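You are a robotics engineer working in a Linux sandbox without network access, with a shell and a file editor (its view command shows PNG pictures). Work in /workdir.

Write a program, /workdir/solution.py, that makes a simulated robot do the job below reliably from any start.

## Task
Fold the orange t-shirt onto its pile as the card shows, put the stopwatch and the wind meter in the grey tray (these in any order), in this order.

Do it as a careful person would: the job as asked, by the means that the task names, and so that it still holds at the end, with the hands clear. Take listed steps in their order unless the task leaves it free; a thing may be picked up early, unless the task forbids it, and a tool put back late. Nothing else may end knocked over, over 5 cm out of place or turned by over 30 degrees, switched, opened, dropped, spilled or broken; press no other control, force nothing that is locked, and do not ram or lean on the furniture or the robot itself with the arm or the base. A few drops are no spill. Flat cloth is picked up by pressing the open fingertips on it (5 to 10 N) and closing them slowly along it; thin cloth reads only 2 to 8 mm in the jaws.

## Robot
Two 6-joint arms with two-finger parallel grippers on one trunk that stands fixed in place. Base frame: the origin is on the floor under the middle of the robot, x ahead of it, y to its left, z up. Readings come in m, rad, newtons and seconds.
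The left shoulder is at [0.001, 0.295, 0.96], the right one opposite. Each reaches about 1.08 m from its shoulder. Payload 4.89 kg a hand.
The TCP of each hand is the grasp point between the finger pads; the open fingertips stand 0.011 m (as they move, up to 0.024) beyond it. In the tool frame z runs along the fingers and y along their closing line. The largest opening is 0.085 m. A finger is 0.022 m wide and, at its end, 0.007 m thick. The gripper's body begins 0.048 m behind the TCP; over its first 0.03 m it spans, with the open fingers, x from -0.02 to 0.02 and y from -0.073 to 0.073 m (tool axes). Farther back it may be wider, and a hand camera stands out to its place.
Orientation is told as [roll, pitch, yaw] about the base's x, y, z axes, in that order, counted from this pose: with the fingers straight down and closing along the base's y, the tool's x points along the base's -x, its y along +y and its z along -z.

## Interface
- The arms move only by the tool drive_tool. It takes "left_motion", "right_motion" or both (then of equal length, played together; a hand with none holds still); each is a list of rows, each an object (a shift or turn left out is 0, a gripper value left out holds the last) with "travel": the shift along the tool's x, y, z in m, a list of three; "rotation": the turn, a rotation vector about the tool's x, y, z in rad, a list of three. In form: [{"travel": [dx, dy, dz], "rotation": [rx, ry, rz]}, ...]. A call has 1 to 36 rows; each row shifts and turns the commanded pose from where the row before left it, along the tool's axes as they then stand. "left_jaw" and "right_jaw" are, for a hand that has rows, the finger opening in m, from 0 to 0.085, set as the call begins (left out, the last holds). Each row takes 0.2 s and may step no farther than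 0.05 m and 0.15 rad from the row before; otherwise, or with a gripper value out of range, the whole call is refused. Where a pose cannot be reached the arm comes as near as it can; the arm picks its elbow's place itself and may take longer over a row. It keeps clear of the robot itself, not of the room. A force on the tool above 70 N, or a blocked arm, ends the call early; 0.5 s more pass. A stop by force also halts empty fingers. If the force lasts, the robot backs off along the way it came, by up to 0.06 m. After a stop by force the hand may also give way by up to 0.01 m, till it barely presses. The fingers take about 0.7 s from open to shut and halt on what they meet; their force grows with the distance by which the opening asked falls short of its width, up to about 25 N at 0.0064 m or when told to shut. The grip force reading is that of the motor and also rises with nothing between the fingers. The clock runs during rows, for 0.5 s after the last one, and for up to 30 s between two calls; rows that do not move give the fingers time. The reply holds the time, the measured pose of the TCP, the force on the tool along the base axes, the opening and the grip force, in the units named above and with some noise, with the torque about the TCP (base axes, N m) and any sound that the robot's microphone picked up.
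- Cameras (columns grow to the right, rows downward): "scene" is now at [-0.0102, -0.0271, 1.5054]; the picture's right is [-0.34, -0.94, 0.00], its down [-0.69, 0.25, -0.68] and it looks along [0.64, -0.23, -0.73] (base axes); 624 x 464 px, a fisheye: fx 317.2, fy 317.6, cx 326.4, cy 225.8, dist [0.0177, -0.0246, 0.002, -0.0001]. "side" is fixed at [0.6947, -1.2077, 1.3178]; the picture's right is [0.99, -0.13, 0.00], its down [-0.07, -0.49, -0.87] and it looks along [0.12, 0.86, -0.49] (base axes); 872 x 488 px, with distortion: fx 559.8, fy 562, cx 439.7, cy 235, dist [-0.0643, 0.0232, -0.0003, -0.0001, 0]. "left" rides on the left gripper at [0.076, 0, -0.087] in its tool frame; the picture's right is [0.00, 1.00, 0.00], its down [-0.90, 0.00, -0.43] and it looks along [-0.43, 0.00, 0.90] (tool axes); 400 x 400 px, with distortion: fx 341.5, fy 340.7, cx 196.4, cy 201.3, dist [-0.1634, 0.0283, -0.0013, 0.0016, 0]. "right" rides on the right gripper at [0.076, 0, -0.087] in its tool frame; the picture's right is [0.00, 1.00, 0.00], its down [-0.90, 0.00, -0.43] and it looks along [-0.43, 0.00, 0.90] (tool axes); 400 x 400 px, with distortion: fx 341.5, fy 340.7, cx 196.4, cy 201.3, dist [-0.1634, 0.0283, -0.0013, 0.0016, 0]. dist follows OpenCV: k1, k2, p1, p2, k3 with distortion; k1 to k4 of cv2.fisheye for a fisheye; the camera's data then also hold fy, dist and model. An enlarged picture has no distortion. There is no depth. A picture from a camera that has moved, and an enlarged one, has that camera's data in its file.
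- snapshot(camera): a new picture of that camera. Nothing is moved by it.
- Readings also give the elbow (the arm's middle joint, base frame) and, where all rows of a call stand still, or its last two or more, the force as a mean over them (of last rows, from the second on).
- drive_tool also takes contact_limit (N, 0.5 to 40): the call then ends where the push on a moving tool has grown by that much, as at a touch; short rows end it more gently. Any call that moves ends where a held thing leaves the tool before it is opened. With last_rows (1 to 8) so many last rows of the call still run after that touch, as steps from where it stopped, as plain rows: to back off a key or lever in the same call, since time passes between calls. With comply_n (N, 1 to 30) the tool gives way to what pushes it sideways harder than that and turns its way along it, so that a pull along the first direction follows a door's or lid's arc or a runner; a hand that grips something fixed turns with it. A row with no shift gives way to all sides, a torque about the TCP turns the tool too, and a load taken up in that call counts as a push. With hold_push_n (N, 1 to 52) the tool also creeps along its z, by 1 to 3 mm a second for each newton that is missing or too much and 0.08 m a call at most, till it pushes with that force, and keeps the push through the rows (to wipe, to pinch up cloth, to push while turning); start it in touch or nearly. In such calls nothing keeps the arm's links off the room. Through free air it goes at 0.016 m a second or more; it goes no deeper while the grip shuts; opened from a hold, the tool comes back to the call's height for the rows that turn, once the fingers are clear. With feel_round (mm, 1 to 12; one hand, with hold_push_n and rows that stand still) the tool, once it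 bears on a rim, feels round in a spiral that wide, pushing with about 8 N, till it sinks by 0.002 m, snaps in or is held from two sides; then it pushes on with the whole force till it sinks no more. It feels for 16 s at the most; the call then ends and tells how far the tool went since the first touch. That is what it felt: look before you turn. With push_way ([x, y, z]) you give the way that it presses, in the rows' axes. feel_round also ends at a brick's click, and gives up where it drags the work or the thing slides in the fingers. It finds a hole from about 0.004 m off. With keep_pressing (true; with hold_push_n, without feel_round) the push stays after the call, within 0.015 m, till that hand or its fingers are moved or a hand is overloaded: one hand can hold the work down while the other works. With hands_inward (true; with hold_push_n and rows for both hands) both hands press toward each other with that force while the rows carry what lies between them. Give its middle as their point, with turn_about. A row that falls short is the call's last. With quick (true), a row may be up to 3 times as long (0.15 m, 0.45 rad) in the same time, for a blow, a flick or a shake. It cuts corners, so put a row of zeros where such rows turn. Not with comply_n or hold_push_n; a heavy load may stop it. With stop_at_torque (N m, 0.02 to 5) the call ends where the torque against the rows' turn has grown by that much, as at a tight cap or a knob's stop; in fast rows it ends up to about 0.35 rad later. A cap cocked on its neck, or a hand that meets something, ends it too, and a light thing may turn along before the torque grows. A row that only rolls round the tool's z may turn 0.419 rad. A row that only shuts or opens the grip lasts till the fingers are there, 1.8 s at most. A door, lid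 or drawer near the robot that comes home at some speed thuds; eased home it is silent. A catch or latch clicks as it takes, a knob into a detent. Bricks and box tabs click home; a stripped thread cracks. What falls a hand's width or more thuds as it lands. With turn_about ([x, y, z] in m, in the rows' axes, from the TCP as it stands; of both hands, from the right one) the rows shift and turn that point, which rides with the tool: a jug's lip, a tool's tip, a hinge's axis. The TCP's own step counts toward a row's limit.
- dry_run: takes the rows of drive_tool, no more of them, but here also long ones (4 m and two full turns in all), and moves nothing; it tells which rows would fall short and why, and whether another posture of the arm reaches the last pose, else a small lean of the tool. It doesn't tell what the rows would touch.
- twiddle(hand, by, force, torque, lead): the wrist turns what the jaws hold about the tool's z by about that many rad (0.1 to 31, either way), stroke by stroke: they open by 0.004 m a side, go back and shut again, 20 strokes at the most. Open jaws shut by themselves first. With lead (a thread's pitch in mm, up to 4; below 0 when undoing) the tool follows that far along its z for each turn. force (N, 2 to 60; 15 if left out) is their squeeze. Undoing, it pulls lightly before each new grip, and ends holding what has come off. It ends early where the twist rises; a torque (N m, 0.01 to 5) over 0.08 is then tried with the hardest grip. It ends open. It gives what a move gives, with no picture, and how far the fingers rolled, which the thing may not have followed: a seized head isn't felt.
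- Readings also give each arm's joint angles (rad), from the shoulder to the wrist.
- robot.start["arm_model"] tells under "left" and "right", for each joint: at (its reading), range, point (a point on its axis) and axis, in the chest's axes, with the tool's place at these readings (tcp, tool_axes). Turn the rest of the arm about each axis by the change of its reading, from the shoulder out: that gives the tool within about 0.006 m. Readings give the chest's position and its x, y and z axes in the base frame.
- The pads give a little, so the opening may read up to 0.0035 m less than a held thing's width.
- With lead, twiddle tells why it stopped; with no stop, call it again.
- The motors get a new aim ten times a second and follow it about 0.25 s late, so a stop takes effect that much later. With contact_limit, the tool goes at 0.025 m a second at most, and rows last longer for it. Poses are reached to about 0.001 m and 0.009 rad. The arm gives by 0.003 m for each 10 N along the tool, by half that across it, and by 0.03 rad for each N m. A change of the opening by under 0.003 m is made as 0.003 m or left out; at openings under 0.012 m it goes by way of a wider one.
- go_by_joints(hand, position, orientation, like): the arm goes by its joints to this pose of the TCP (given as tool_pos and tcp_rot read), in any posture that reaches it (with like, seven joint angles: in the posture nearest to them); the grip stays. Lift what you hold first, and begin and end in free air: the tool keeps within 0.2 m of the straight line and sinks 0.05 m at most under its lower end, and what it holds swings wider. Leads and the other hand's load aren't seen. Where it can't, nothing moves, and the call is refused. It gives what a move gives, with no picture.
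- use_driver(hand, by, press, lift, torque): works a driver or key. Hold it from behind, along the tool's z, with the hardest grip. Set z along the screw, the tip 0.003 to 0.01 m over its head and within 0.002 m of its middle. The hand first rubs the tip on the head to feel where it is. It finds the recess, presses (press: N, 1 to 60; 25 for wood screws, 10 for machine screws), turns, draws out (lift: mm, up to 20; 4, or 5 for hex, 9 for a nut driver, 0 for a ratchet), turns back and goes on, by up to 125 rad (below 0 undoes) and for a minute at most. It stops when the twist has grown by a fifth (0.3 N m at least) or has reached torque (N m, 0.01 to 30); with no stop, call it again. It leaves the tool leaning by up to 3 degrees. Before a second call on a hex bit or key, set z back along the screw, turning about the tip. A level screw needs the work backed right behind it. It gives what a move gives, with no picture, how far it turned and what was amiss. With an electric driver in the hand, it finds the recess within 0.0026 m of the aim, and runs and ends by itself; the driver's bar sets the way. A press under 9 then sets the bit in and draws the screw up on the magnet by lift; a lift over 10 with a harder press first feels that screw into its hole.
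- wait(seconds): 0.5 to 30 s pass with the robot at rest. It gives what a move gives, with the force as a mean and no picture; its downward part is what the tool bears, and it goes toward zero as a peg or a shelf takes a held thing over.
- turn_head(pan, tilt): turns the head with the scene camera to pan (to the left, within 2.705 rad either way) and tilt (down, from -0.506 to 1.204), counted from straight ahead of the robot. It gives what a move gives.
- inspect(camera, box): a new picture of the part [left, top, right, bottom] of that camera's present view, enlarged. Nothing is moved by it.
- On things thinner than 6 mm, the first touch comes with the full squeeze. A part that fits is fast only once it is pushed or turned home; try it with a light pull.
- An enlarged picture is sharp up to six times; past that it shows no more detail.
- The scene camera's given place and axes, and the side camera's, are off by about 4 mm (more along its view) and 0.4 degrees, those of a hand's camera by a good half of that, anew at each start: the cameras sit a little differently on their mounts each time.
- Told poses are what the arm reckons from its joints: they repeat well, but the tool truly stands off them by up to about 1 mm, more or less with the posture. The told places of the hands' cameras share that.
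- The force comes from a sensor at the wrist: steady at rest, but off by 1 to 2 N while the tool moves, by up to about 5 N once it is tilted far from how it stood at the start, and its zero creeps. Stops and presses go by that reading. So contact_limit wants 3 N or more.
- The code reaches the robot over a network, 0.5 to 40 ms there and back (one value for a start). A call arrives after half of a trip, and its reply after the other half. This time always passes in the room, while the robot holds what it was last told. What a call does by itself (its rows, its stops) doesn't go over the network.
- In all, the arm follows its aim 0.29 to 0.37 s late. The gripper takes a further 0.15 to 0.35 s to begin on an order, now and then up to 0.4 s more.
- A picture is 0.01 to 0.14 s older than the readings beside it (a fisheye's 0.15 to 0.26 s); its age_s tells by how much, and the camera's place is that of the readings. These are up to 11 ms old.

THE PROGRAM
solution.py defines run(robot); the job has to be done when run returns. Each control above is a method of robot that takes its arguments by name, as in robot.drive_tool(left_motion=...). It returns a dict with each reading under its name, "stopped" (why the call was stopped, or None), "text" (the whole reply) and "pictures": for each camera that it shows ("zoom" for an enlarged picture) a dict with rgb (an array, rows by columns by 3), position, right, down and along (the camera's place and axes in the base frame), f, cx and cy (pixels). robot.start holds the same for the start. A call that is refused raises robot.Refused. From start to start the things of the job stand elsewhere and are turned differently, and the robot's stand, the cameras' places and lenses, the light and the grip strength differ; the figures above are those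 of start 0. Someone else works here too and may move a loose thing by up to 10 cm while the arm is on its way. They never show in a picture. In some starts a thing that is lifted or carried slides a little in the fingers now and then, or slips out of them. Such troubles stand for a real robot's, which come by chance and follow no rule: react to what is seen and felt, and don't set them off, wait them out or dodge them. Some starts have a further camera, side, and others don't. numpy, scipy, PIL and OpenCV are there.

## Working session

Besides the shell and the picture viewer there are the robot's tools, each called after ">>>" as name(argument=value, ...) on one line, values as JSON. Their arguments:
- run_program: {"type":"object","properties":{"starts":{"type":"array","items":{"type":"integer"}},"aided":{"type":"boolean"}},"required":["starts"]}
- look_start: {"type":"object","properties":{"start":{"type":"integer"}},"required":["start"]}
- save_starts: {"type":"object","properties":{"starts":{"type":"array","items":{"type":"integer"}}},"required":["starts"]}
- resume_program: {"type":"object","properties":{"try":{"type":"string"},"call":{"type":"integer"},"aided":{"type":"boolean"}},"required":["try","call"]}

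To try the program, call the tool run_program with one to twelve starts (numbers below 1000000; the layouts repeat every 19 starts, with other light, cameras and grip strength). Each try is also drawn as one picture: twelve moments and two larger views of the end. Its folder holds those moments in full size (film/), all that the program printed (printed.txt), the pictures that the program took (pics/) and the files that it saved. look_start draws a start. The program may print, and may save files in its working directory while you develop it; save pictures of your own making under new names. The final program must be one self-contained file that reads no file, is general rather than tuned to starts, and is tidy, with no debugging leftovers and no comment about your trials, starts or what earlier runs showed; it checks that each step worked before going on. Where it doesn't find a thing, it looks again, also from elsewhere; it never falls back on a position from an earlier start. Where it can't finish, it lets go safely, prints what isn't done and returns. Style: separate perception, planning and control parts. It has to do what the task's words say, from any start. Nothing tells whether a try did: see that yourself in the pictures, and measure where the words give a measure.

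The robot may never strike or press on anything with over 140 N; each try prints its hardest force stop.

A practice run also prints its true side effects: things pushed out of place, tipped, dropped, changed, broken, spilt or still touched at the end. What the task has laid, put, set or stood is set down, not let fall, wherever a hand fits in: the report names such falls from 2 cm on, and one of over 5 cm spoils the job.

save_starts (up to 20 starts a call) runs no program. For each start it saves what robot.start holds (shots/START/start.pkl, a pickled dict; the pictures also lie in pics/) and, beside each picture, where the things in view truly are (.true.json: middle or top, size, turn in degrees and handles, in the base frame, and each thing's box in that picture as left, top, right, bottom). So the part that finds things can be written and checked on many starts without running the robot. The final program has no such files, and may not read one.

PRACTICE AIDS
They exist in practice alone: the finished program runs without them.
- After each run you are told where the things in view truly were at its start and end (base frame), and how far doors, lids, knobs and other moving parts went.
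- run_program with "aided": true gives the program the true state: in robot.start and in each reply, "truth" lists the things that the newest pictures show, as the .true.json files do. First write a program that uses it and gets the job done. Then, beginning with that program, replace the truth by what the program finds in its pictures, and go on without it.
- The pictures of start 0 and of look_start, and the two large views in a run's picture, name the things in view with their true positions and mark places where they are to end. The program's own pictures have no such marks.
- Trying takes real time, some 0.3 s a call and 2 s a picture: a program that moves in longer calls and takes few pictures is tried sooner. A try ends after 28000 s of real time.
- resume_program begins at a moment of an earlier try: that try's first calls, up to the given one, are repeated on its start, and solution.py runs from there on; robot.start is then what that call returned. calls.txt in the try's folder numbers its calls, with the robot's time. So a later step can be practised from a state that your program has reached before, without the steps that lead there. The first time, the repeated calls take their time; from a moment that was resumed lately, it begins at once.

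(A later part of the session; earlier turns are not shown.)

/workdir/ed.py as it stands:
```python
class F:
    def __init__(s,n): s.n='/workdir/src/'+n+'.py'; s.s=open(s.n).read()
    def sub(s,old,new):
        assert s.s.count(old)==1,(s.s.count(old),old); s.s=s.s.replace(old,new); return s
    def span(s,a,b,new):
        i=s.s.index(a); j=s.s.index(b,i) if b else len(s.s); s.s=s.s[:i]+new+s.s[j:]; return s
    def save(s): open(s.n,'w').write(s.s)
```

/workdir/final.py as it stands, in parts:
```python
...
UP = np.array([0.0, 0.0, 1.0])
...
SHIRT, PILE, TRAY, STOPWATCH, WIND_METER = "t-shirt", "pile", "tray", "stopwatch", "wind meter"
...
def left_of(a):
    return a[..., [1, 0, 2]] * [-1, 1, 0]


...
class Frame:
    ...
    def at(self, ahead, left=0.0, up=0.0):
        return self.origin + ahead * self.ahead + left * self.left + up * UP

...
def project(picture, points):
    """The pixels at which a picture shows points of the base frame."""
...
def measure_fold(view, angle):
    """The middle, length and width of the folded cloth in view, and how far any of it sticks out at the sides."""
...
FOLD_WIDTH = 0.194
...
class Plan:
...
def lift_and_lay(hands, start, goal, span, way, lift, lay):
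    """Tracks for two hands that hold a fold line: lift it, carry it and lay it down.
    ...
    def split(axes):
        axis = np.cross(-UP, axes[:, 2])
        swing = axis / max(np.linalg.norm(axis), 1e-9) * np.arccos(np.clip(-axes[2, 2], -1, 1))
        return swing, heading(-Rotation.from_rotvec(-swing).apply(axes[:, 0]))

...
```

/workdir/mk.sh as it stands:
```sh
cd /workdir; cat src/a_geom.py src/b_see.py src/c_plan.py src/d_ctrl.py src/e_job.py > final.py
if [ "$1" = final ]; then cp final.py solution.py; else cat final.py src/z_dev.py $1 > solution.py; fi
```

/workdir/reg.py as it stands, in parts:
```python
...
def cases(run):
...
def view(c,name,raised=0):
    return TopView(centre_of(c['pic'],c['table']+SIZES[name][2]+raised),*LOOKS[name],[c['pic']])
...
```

View /tmp/s.png

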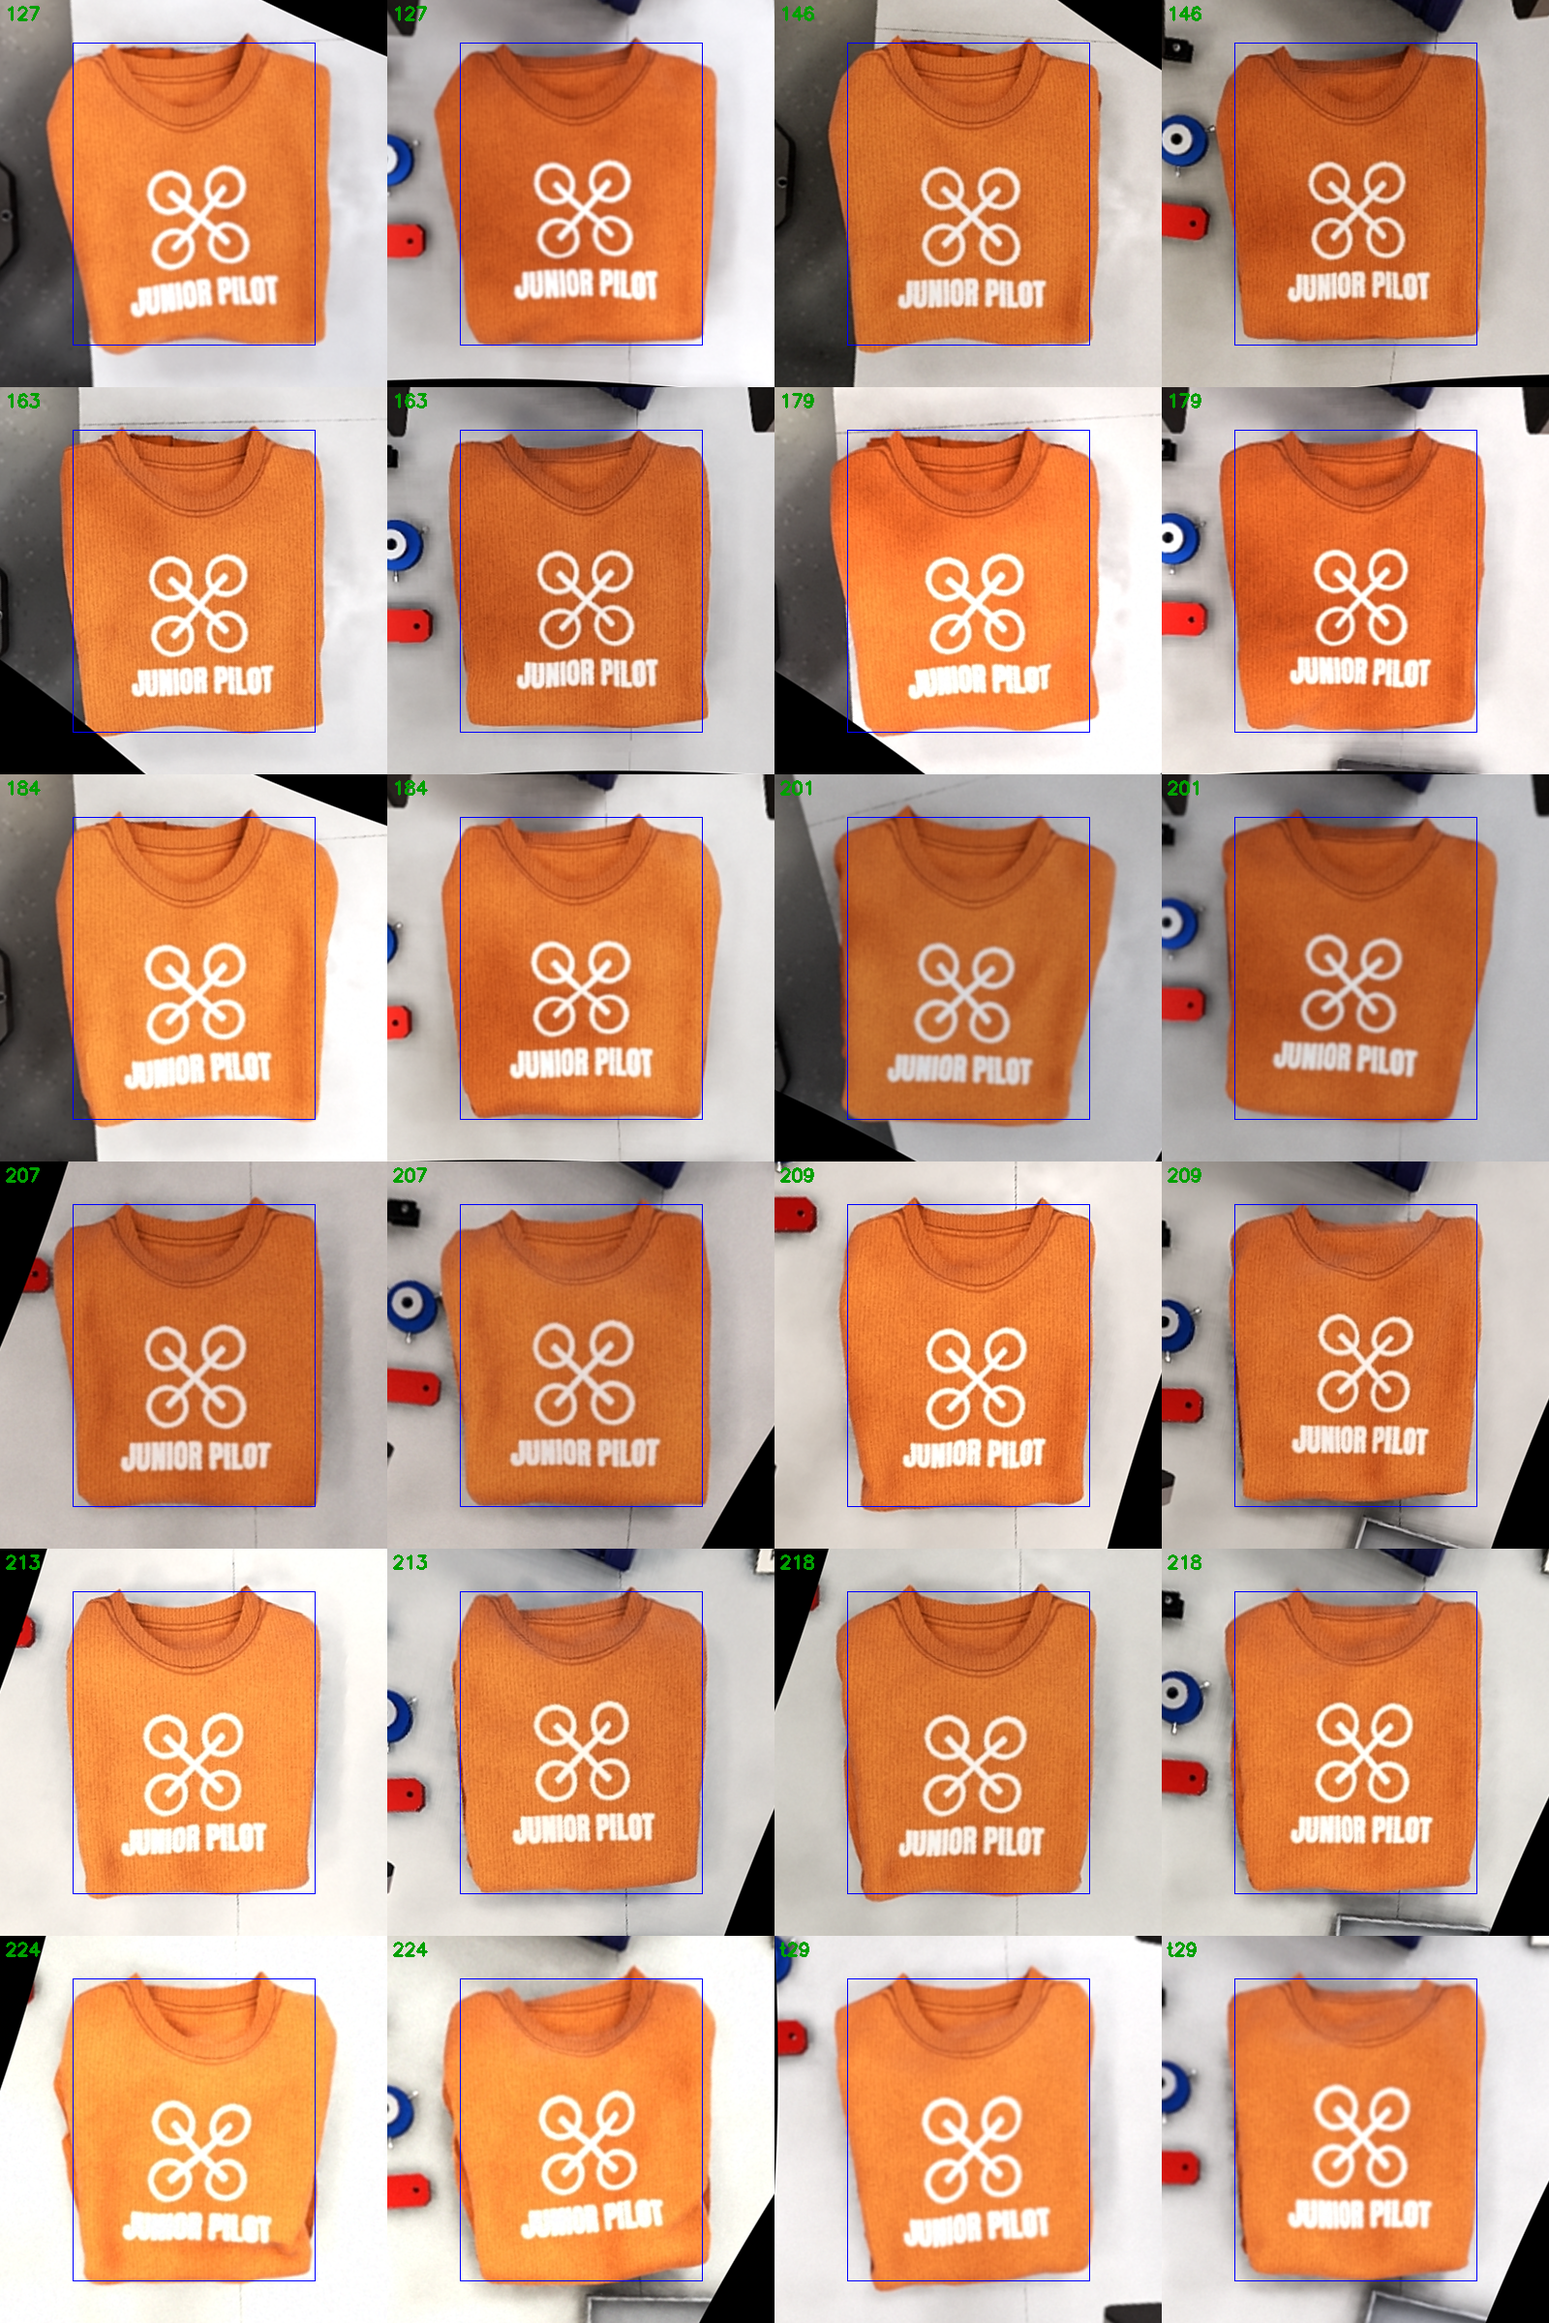

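```bash
cd /workdir && export OMP_NUM_THREADS=1 OPENBLAS_NUM_THREADS=1; cat /tmp/r3.py; cat reg.py; cat src/z_dev.py; ls runs/038_start127 runs/038_start29 | head -80; grep -E "LAYOUT|FOLD|PLAN" runs/038_start{127,29,207,224}/log.txt | cut -c1-220
```

```text
import os,sys; os.chdir('/workdir'); exec(open('reg.py').read())
ims=[]
for run in sys.argv[1:]:
    pics,cs=cases(run)
    for c in ([c for c in cs if c['line'].startswith('FOLD')][-1],[c for c in cs if c['line'].startswith('FOUND pile')][-1]):
        v=view(c,PILE,0.017); f=find(PILE,v); s=np.arange(-0.16,0.16,0.0008); X,Y=np.meshgrid(-s,-s,indexing='ij'); P=f.at(X[...,None],Y[...,None])
        im=cv2.remap(c['pic']['rgb'],*[a.astype('f4') for a in project(c['pic'],P)],cv2.INTER_CUBIC)[...,::-1].copy()
        cv2.rectangle(im,(200-125,200-156),(200+125,200+156),(255,0,0),1); cv2.putText(im,run[-3:],(5,20),0,0.6,(0,160,0),2); ims.append(im)
while len(ims)%4: ims.append(ims[0]*0)
cv2.imwrite('/tmp/s.png',np.vstack([np.hstack(ims[i:i+4]) for i in range(0,len(ims),4)]))
"""cases(run) -> list of dict(name, pic, found(base), truth) ; needs the log of the run"""
import pickle,re,glob,sys,time,ast,os
exec(open('src/a_geom.py').read()+open('src/b_see.py').read())
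def cases(run):
    pics=pickle.load(open(run+'/pics.pkl','rb')); calls=[l.split()[3] for l in open(run+'/calls.txt')]
    L=open(run+'/log.txt').read().splitlines()
    # picture index after each drive
    after=[]; k=-1
    for c in calls:
        if c=='drive_tool': after.append(k)
        elif c=='snapshot': k+=1; after[-1]=k
    d=-1; out=[]; table=0.75
    for l in L:
        if re.match(r'[\w<>]+<',l): d+=1
        elif l.startswith('TABLE'): table=float(l.split()[1])
        elif l.startswith(('FOUND','FOLD','GONE','INHAND')):
            out.append(dict(line=l,pic=pics[after[d]],table=table,run=run))
    return pics,out
def centre_of(p,z):
    """where the view's aim meets height z"""
    # view_pose: sight = tool axes @ (-0.28,0,0.96); camera along = (-0.43,0,0.90)
    a=np.array(p['along']); dn=np.array(p['down']); ang=np.arctan2(0.43,0.9)-np.arctan2(0.28,0.96)
    s=a*np.cos(ang)-dn*np.sin(ang); e=np.array(p['position']); return e+s*(z-e[2])/s[2]
LOOKS={SHIRT:(0.4,0.002),PILE:(0.22,0.0015),TRAY:(0.15,0.001),STOPWATCH:(0.15,0.001),WIND_METER:(0.15,0.001)}
def view(c,name,raised=0):
    return TopView(centre_of(c['pic'],c['table']+SIZES[name][2]+raised),*LOOKS[name],[c['pic']])
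def img(v): return (v.rgb*220).clip(0,255).astype('u1')[...,::-1].copy()


import builtins, time, sys, traceback, pickle
_log=open('log.txt','w'); _t0=time.time(); _n=[0]; _J=[]; _T={}; _U=[]; _P=[]
def log(*a): builtins.print(*a,file=_log,flush=True)
def print(*a): builtins.print(*a); log('PRINT',*a)
def fu(F):
    if F is None: return None
    if not _U: return [*F.origin[:2].round(3).tolist(),round(np.degrees(F.angle))]
    return [*_U[0].local(F.origin).round(3).tolist(),round(np.degrees(wrap(F.angle-_U[0].angle)))]
def _truth(r):
    N={'folded orange t-shirt':PILE,'open day tray':TRAY,'stopwatch':STOPWATCH,'wind meter':WIND_METER}; _T.clear()
    for t in r.get('truth') or []:
        if 'centre' not in t: continue
        if t['name'] in N:
            n=N[t['name']]
            if n==PILE and t['centre'][2]<0.76: n='low'
            _T[n]=Frame(t['centre'],np.radians(t['yaw']+90))
        elif t['name']=='orange t-shirt': _T['cloth']=t
def _wrap():
    g=globals(); d=Hands.drive
    def drive(s,rows,jaws,**o):
        r=d(s,rows,jaws,**o); l=s.readings; f=sys._getframe(1); names=[]
        while f and len(names)<3:
            if f.f_code.co_name not in('follow','drive','w'): names.append(f.f_code.co_name)
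            f=f.f_back
        log('<'.join(names[:2]),'t=%.1f r=%.0f'%(l['time_s'],time.time()-_t0),*['|%s %s F%s op %.4f g %.0f'%(h[0],np.round(l[h+'_tool_pos'],3).tolist(),l[h+'_force'],l[h+'_opening'],l[h+'_grasp_force']) for h in rows],[(k,str(v)[:130]) for k,v in l.items() if 'short' in k or 'sound' in k or (k=='stopped' and v)] or '')
        return r
    Hands.drive=drive
    def after(obj,name,fn):
        o=obj[name] if isinstance(obj,dict) else getattr(obj,name)
        def w(*a,**k):
            t=time.process_time(); r=o(*a,**k)
            try: fn(r,a,time.process_time()-t)
            except Exception: log(traceback.format_exc())
            return r
        if isinstance(obj,dict): obj[name]=w
        else: setattr(obj,name,w)
    def save(v,tag,mark=None):
        _n[0]+=1; im=(v.rgb*220).clip(0,255).astype('u1')[...,::-1].copy()
        if mark is not None:
            F,L,W=mark; i,j=v.cells(np.array([F.at(a*L/2,b*W/2) for a,b in((-1,-1),(-1,1),(1,1),(1,0),(1.3,0),(1,0),(1,-1))])); cv2.polylines(im,[np.stack([j,i],-1).astype('i4')],True,(255,0,0),1)
        cv2.imwrite('m_%02d_%s.png'%(_n[0],tag.replace(' ','')),im)
    def found(r,a,t):
        n,v=a
        if n==SHIRT and r and not _U: _U.append(r.moved(-0.854))
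        e=''
        if r and n in _T:
            T=_T[n]; q=r.facing(T.angle,{TRAY:np.pi/2,WIND_METER:np.pi}.get(n,2*np.pi)); e='err %s %.0f'%((1000*(q.origin-T.origin)[:2]).round(),np.degrees(wrap(q.angle-T.angle)))
            if n==PILE: e+=' top %s low %s'%(fu(T),fu(_T.get('low')))
        log('FOUND',n,fu(r),e,'m_%02d'%(_n[0]+1)); save(v,n,r and (r,*SIZES[n][:2]))
        if n==PILE: cloth()
    def cloth():
        if 'cloth' in _T and PILE in _T and _T['cloth']['top_z']>0.79:
            t=_T['cloth']; P=_T[PILE]; log('TRUE  top %.3f'%(t['top_z']-0.781),(1000*P.local(t['centre'])).round(),[[*(1000*P.local(c)).round().astype(int).tolist(),round(1000*(c[2]-0.781))] for c in t['own_corners']+[t['neck']]])
    def measured(r,a,t):
        if r is None: log('FOLD None'); save(a[0],'fold'); return
        log('FOLD ',fu(r[0]),'L %.3f W %.3f out %.3f'%r[1:],'m_%02d'%(_n[0]+1)); save(a[0],'fold',r[:3]); cloth()
    after(g,'find',found); after(g,'measure_fold',measured)
    after(g,'glimpse',lambda r,a,t:log('GLIMPSE',a[0],r if r is None else fu(Frame(r,0))[:2],'cpu %.1f'%t))
    def inhand(r,a,t): log('INHAND %.4f'%r,'true %.4f'%a[2].local(_T[a[1]].origin)[0] if a[1] in _T else '','m_%02d'%(_n[0]+1)); save(a[0],'hand',(a[2],*SIZES[a[1]][:2]))
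    after(g,'place_in_hand',inhand)
    def gone(r,a,t):
        v,T=a; ins=0.07-np.abs(T.local(v.points)).max(-1); b=(np.abs(ins-0.009)<0.003)&v.seen
        log('GONE',r,'cells',b.sum(),np.percentile(v.rgb[b].max(-1),[10,40,60,90]).round(2) if b.any() else '','true %.3f'%distance(T.origin,_T[TRAY].origin) if TRAY in _T else '','m_%02d'%(_n[0]+1)); save(v,'gone',(T,.14,.14))
    after(g,'tray_has_gone',gone)
    for n in('plan_patting','plan_pressing','plan_carry','plan_halving','plan_sides_in'):
        after(g,n,lambda p,a,t,n=n:log('plan',n,'cost %.2f slack %.3f'%(p.cost,p.slack),p.flips,p.first,'cpu %.1f'%t))
    after(g,'choose_layout',lambda L,a,t:log('LAYOUT',fu(L.strip),L.side,L.hem_hand,fu(L.pile),L.edges,'cpu %.0f'%t))
    def spot(r,a,t):
        log('SPOT ',fu(r)); v=copy.copy(a[0]); v.rgb=v.rgb*np.where(a[1][...,None],[0.7,1,0.7],np.where(a[2][...,None],[0.7,0.7,1],1)); save(v,'map',r and (r,2*a[4],2*a[4]))
    after(g,'free_spot',spot)
    after(g,'plan_push',lambda p,a,t:log('PUSH  wall %.1f off %.3f to'%a[2:4],fu(a[4][-1]),'slack %.3f'%p.slack))
    after(Hands,'touch_table',lambda r,a,t:log('TABLE %.4f'%a[0].table))
    after(Eyes,'calibrate',lambda r,a,t:log('MOUNT',a[1],(1000*a[0].mounts[a[1]]).round(1)))
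    after(Eyes,'snapshot',lambda r,a,t:_P.append(r))
_wrap()
class _R:
    def __init__(s,r): s.r=r
    def __getattr__(s,n): return getattr(s.r,n)
    def snapshot(s,camera):
        r=s.r.snapshot(camera=camera); _truth(r); return r
_run=run
def run(robot):
    try: _run(_R(robot))
    except Exception: log(traceback.format_exc()); builtins.print('CRASH')
    pickle.dump(_P,open('pics.pkl','wb')); log('END')
runs/038_start127:
calls.txt
film
film.png
log.txt
m_01_t-shirt.png
m_02_stopwatch.png
m_03_windmeter.png
m_04_pile.png
m_05_tray.png
m_06_map.png
m_07_tray.png
m_08_tray.png
m_09_stopwatch.png
m_10_stopwatch.png
m_11_map.png
m_12_tray.png
m_13_tray.png
m_14_map.png
m_15_windmeter.png
m_16_windmeter.png
m_17_windmeter.png
m_18_tray.png
m_19_map.png
m_20_stopwatch.png
m_21_stopwatch.png
m_22_stopwatch.png
m_23_tray.png
m_24_t-shirt.png
m_25_fold.png
m_26_pile.png
m_27_pile.png
m_28_fold.png
m_29_fold.png
m_30_pile.png
m_31_pile.png
m_32_pile.png
m_33_pile.png
m_34_tray.png
m_35_tray.png
m_36_pile.png
m_37_pile.png
m_38_tray.png
m_39_windmeter.png
m_40_windmeter.png
m_41_gone.png
m_42_hand.png
m_43_tray.png
m_44_windmeter.png
m_45_stopwatch.png
m_46_stopwatch.png
m_47_gone.png
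m_48_hand.png
m_49_tray.png
m_50_windmeter.png
m_51_stopwatch.png
pics
pics.pkl
printed.txt
solution.py

runs/038_start29:
calls.txt
film
film.png
log.txt
m_01_t-shirt.png
m_02_stopwatch.png
m_03_windmeter.png
m_04_pile.png
m_05_tray.png
m_06_map.png
m_07_tray.png
m_08_tray.png
m_09_windmeter.png
m_10_windmeter.png
m_11_map.png
m_12_tray.png
m_13_tray.png
m_14_t-shirt.png
runs/038_start127/log.txt:LAYOUT [0.792, -0.208, 60] -1 right [0.708, 0.229, 89] ('left', 'right') cpu 9
runs/038_start127/log.txt:FOLD  [0.803, -0.224, 65] L 0.493 W 0.192 out 0.003 m_25
runs/038_start127/log.txt:FOLD  [0.705, 0.226, 85] L 0.228 W 0.201 out 0.006 m_28
runs/038_start127/log.txt:FOLD  [0.7, 0.216, 88] L 0.250 W 0.221 out 0.011 m_29
runs/038_start29/log.txt:LAYOUT [0.854, 0.105, 0] -1 left [0.811, 0.405, 1] ('right', 'left') cpu 12
runs/038_start29/log.txt:FOLD  [0.844, 0.1, 1] L 0.479 W 0.185 out 0.004 m_15
runs/038_start29/log.txt:FOLD  [0.82, 0.403, 2] L 0.227 W 0.200 out 0.003 m_18
runs/038_start29/log.txt:FOLD  [0.818, 0.403, -2] L 0.255 W 0.198 out 0.010 m_19
runs/038_start207/log.txt:LAYOUT [0.854, 0.14, 0] 1 left [0.842, 0.412, 1] ('right', 'left') cpu 11
runs/038_start207/log.txt:FOLD  [0.857, 0.15, 2] L 0.487 W 0.195 out 0.003 m_15
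runs/038_start207/log.txt:FOLD  [0.847, 0.412, 1] L 0.228 W 0.201 out 0.001 m_18
runs/038_start207/log.txt:FOLD  [0.843, 0.418, -1] L 0.249 W 0.208 out 0.030 m_19
runs/038_start224/log.txt:LAYOUT [0.854, 0.035, 0] -1 left [0.783, 0.404, 1] ('right', 'left') cpu 15
runs/038_start224/log.txt:FOLD  [0.846, 0.037, 1] L 0.490 W 0.192 out 0.012 m_15
runs/038_start224/log.txt:FOLD  [0.791, 0.402, 2] L 0.229 W 0.200 out 0.003 m_18
runs/038_start224/log.txt:FOLD  [0.786, 0.403, -7] L 0.258 W 0.212 out 0.013 m_19
```

```bash
cd /workdir && export OMP_NUM_THREADS=1 OPENBLAS_NUM_THREADS=1; cat > /tmp/r5.py <<'E'
import os,sys; os.chdir('/workdir'); exec(open('reg.py').read())
ims=[]
for run in sys.argv[1:]:
    pics,cs=cases(run); c=[c for c in cs if c['line'].startswith('FOLD')][0]; D=int(run.split('start')[1])%19 in(8,11,13)
    ang=np.radians(float(re.findall(r'(-?\d+)\]',c['line'])[0])+45*D)
    f=measure_fold(view(c,SHIRT,0.002),ang)[0]
    X,Y=np.meshgrid(-np.arange(-0.28,0.28,0.001),-np.arange(-0.13,0.13,0.001),indexing='ij'); P=f.at(X[...,None],Y[...,None])
    im=cv2.remap(c['pic']['rgb'],*[a.astype('f4') for a in project(c['pic'],P)],cv2.INTER_CUBIC)[...,::-1].copy()
    cv2.putText(im,run[-3:],(5,20),0,0.6,(0,160,0),2); ims.append(im)
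while len(ims)%6: ims.append(ims[0]*0)
cv2.imwrite('/tmp/s.png',np.vstack([np.hstack(ims[i:i+6]) for i in range(0,len(ims),6)]))
E
python3 /tmp/r5.py runs/038_*
```

```text
(no output)
```

View /tmp/s.png

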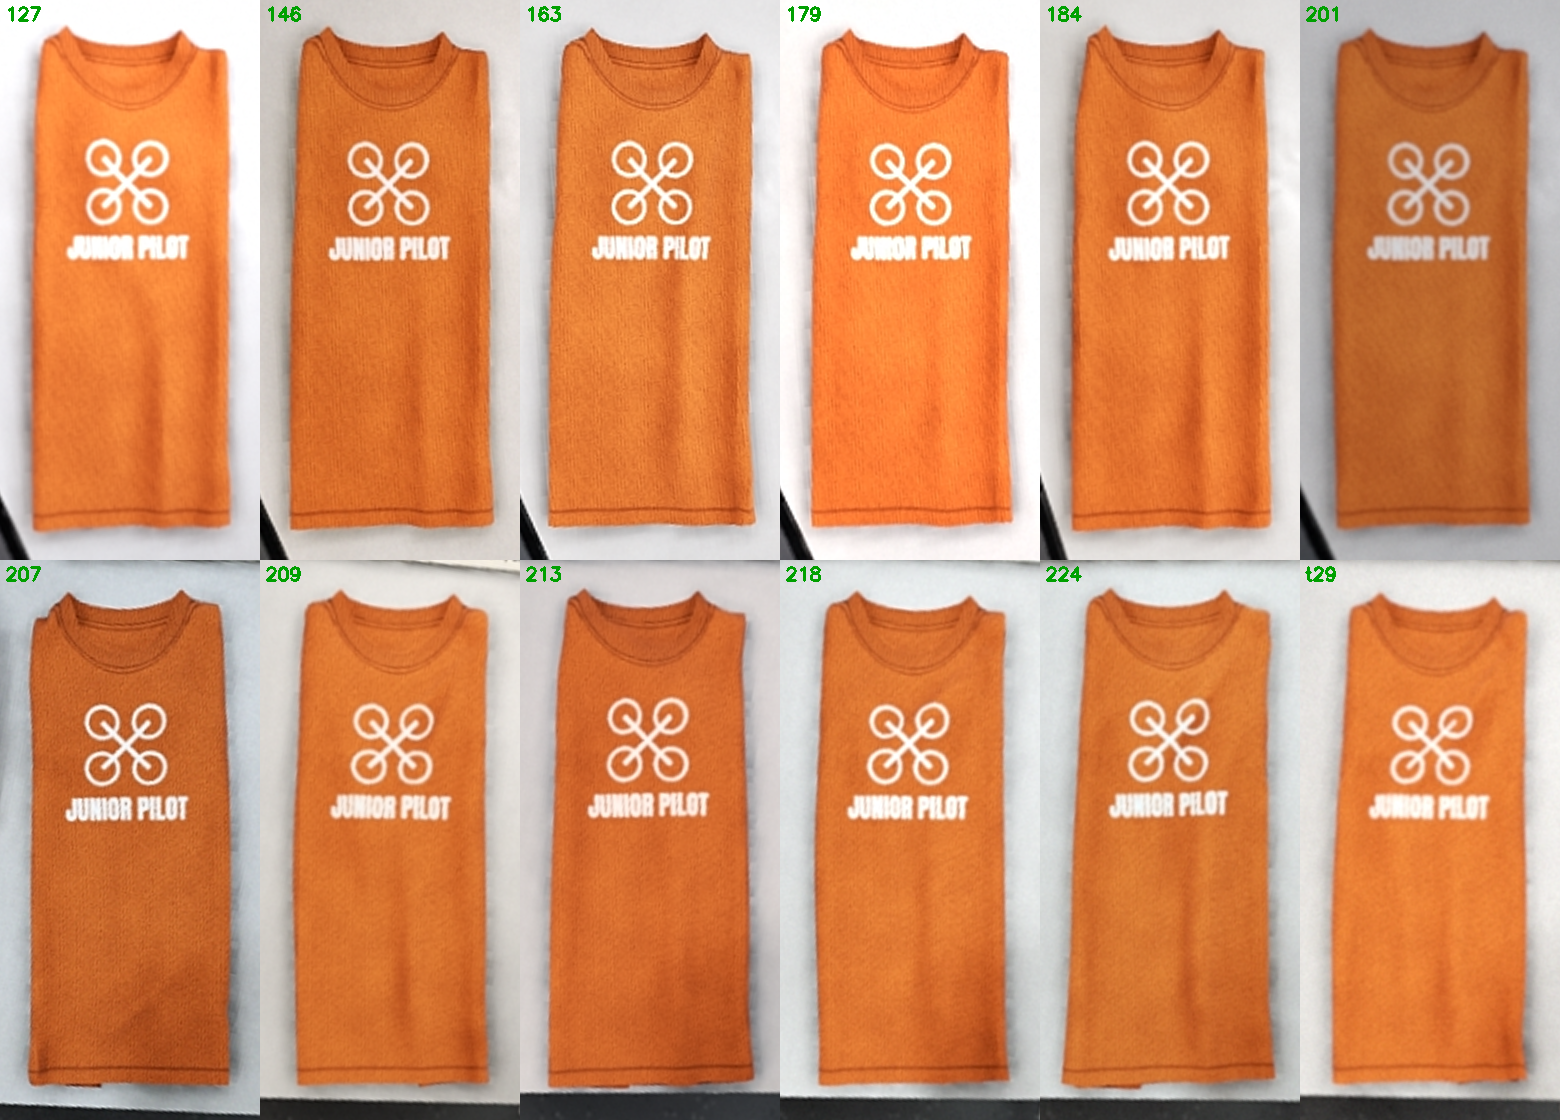

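```bash
cd /workdir && export OMP_NUM_THREADS=1 OPENBLAS_NUM_THREADS=1; rm -rf old/pre_taper; mkdir -p old/pre_taper; cp src/*.py old/pre_taper/; PYTHONPATH=. python3 - <<'E'
from ed import F
f=F('c_plan')
f.sub("""Z_OVERRUN = 0.025 ""","""TAPER = 0.012                    # the strip is laid this much narrower at the shoulders, which spread while it hangs
Z_OVERRUN = 0.025 """)
f.sub("""    return lift_and_lay((hem_hand, top_hand), start, goal, high - low, side, lift, lay)
""","""    tracks = lift_and_lay((hem_hand, top_hand), start, goal, high - low, side, lift, lay)
    top = tracks[top_hand]
    outward = np.interp(np.arange(len(top.tips)) - len(lift), [-4, 1, 8], [-0.5, 1, -0.5])
    lower = np.clip((top.tips[:, 2] - shirt.origin[2]) / FOLD_WIDTH, 0, 1)
    top.tips += TAPER * (side * outward[:, None] * left_of(top.line) - np.outer(lower, UP))
    return tracks
""")
f.save()
E
sh mk.sh; for k in 8 3; do SLIP=0.0 python3 mock4.py $k >/dev/null 2>&1; grep -E "WARN|Trace|PRINT|LAYOUT|plan_sides|END" /tmp/m/$k/log.txt; done; grep plan_sides runs/038_*/log.txt
```

```text
plan plan_sides_in cost 0.90 slack -0.000 {'right': 1, 'left': 1} right cpu 2.5
LAYOUT [0.792, -0.208, 60] -1 right [0.706, 0.221, 91] ('left', 'right') cpu 8
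plan plan_sides_in cost 0.90 slack -0.000 {'right': 1, 'left': 1} right cpu 0.3
END
PRINT WORLD 8 {'pile': ([0.976, 0.412, 1], [0.975, 0.412, 1]), 'tray': ([0.726, 0.359, -4], [0.726, 0.359, -4]), 'stopwatch': ([0.757, -0.246, -1], [0.728, 0.377, 87]), 'wind meter': ([0.712, -0.356, 146], [0.719, 0.33, 176])} t 486 cpu 70
plan plan_sides_in cost 0.71 slack -0.000 {'left': -1, 'right': 1} left cpu 4.3
LAYOUT [0.854, 0.035, 0] -1 left [0.788, 0.403, 1] ('right', 'left') cpu 12
plan plan_sides_in cost 0.66 slack -0.000 {'left': -1, 'right': 1} left cpu 0.5
END
PRINT WORLD 3 {'pile': ([0.973, 0.411, 1], [0.976, 0.408, 2]), 'tray': ([0.712, 0.347, 18], [0.712, 0.347, 18]), 'stopwatch': ([0.837, -0.259, 26], [0.724, 0.311, 109]), 'wind meter': ([0.898, -0.416, -160], [0.698, 0.373, -162])} t 366 cpu 61
runs/038_start127/log.txt:plan plan_sides_in cost 1.10 slack -0.000 {'right': 1, 'left': 1} right cpu 3.8
runs/038_start127/log.txt:plan plan_sides_in cost 1.10 slack -0.000 {'right': 1, 'left': 1} right cpu 0.4
runs/038_start146/log.txt:plan plan_sides_in cost 1.28 slack -0.001 {'right': 1, 'left': 1} right cpu 5.6
runs/038_start146/log.txt:plan plan_sides_in cost 1.26 slack -0.001 {'right': 1, 'left': 1} right cpu 0.3
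runs/038_start163/log.txt:plan plan_sides_in cost 1.05 slack -0.000 {'right': 1, 'left': 1} right cpu 3.5
runs/038_start163/log.txt:plan plan_sides_in cost 1.04 slack -0.000 {'right': 1, 'left': 1} right cpu 0.3
runs/038_start179/log.txt:plan plan_sides_in cost 1.00 slack -0.000 {'right': 1, 'left': 1} right cpu 3.1
runs/038_start179/log.txt:plan plan_sides_in cost 0.98 slack -0.000 {'right': 1, 'left': 1} right cpu 0.5
runs/038_start184/log.txt:plan plan_sides_in cost 1.13 slack -0.000 {'right': 1, 'left': 1} right cpu 4.1
runs/038_start184/log.txt:plan plan_sides_in cost 1.13 slack -0.000 {'right': 1, 'left': 1} right cpu 0.2
runs/038_start201/log.txt:plan plan_sides_in cost 0.90 slack -0.000 {'right': 1, 'left': 1} right cpu 2.5
runs/038_start201/log.txt:plan plan_sides_in cost 0.89 slack -0.000 {'right': 1, 'left': 1} right cpu 0.4
runs/038_start207/log.txt:plan plan_sides_in cost 0.54 slack -0.000 {'left': -1, 'right': 1} left cpu 3.3
runs/038_start207/log.txt:plan plan_sides_in cost 0.54 slack -0.000 {'left': -1, 'right': 1} left cpu 0.4
runs/038_start209/log.txt:plan plan_sides_in cost 0.73 slack -0.000 {'left': -1, 'right': 1} left cpu 4.3
runs/038_start209/log.txt:plan plan_sides_in cost 0.70 slack -0.000 {'left': -1, 'right': 1} left cpu 0.7
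runs/038_start213/log.txt:plan plan_sides_in cost 1.41 slack -0.001 {'left': 1, 'right': 1} left cpu 3.6
runs/038_start213/log.txt:plan plan_sides_in cost 1.18 slack -0.001 {'left': 1, 'right': 1} left cpu 0.8
runs/038_start218/log.txt:plan plan_sides_in cost 0.68 slack -0.000 {'left': -1, 'right': 1} left cpu 5.2
runs/038_start218/log.txt:plan plan_sides_in cost 0.67 slack -0.000 {'left': -1, 'right': 1} left cpu 0.5
runs/038_start224/log.txt:plan plan_sides_in cost 0.75 slack -0.000 {'left': -1, 'right': 1} left cpu 4.9
runs/038_start224/log.txt:plan plan_sides_in cost 0.66 slack -0.000 {'left': -1, 'right': 1} left cpu 1.7
runs/038_start29/log.txt:plan plan_sides_in cost 1.41 slack -0.001 {'left': -1, 'right': 1} left cpu 3.5
runs/038_start29/log.txt:plan plan_sides_in cost 1.65 slack -0.001 {'left': -1, 'right': 1} left cpu 0.3
```

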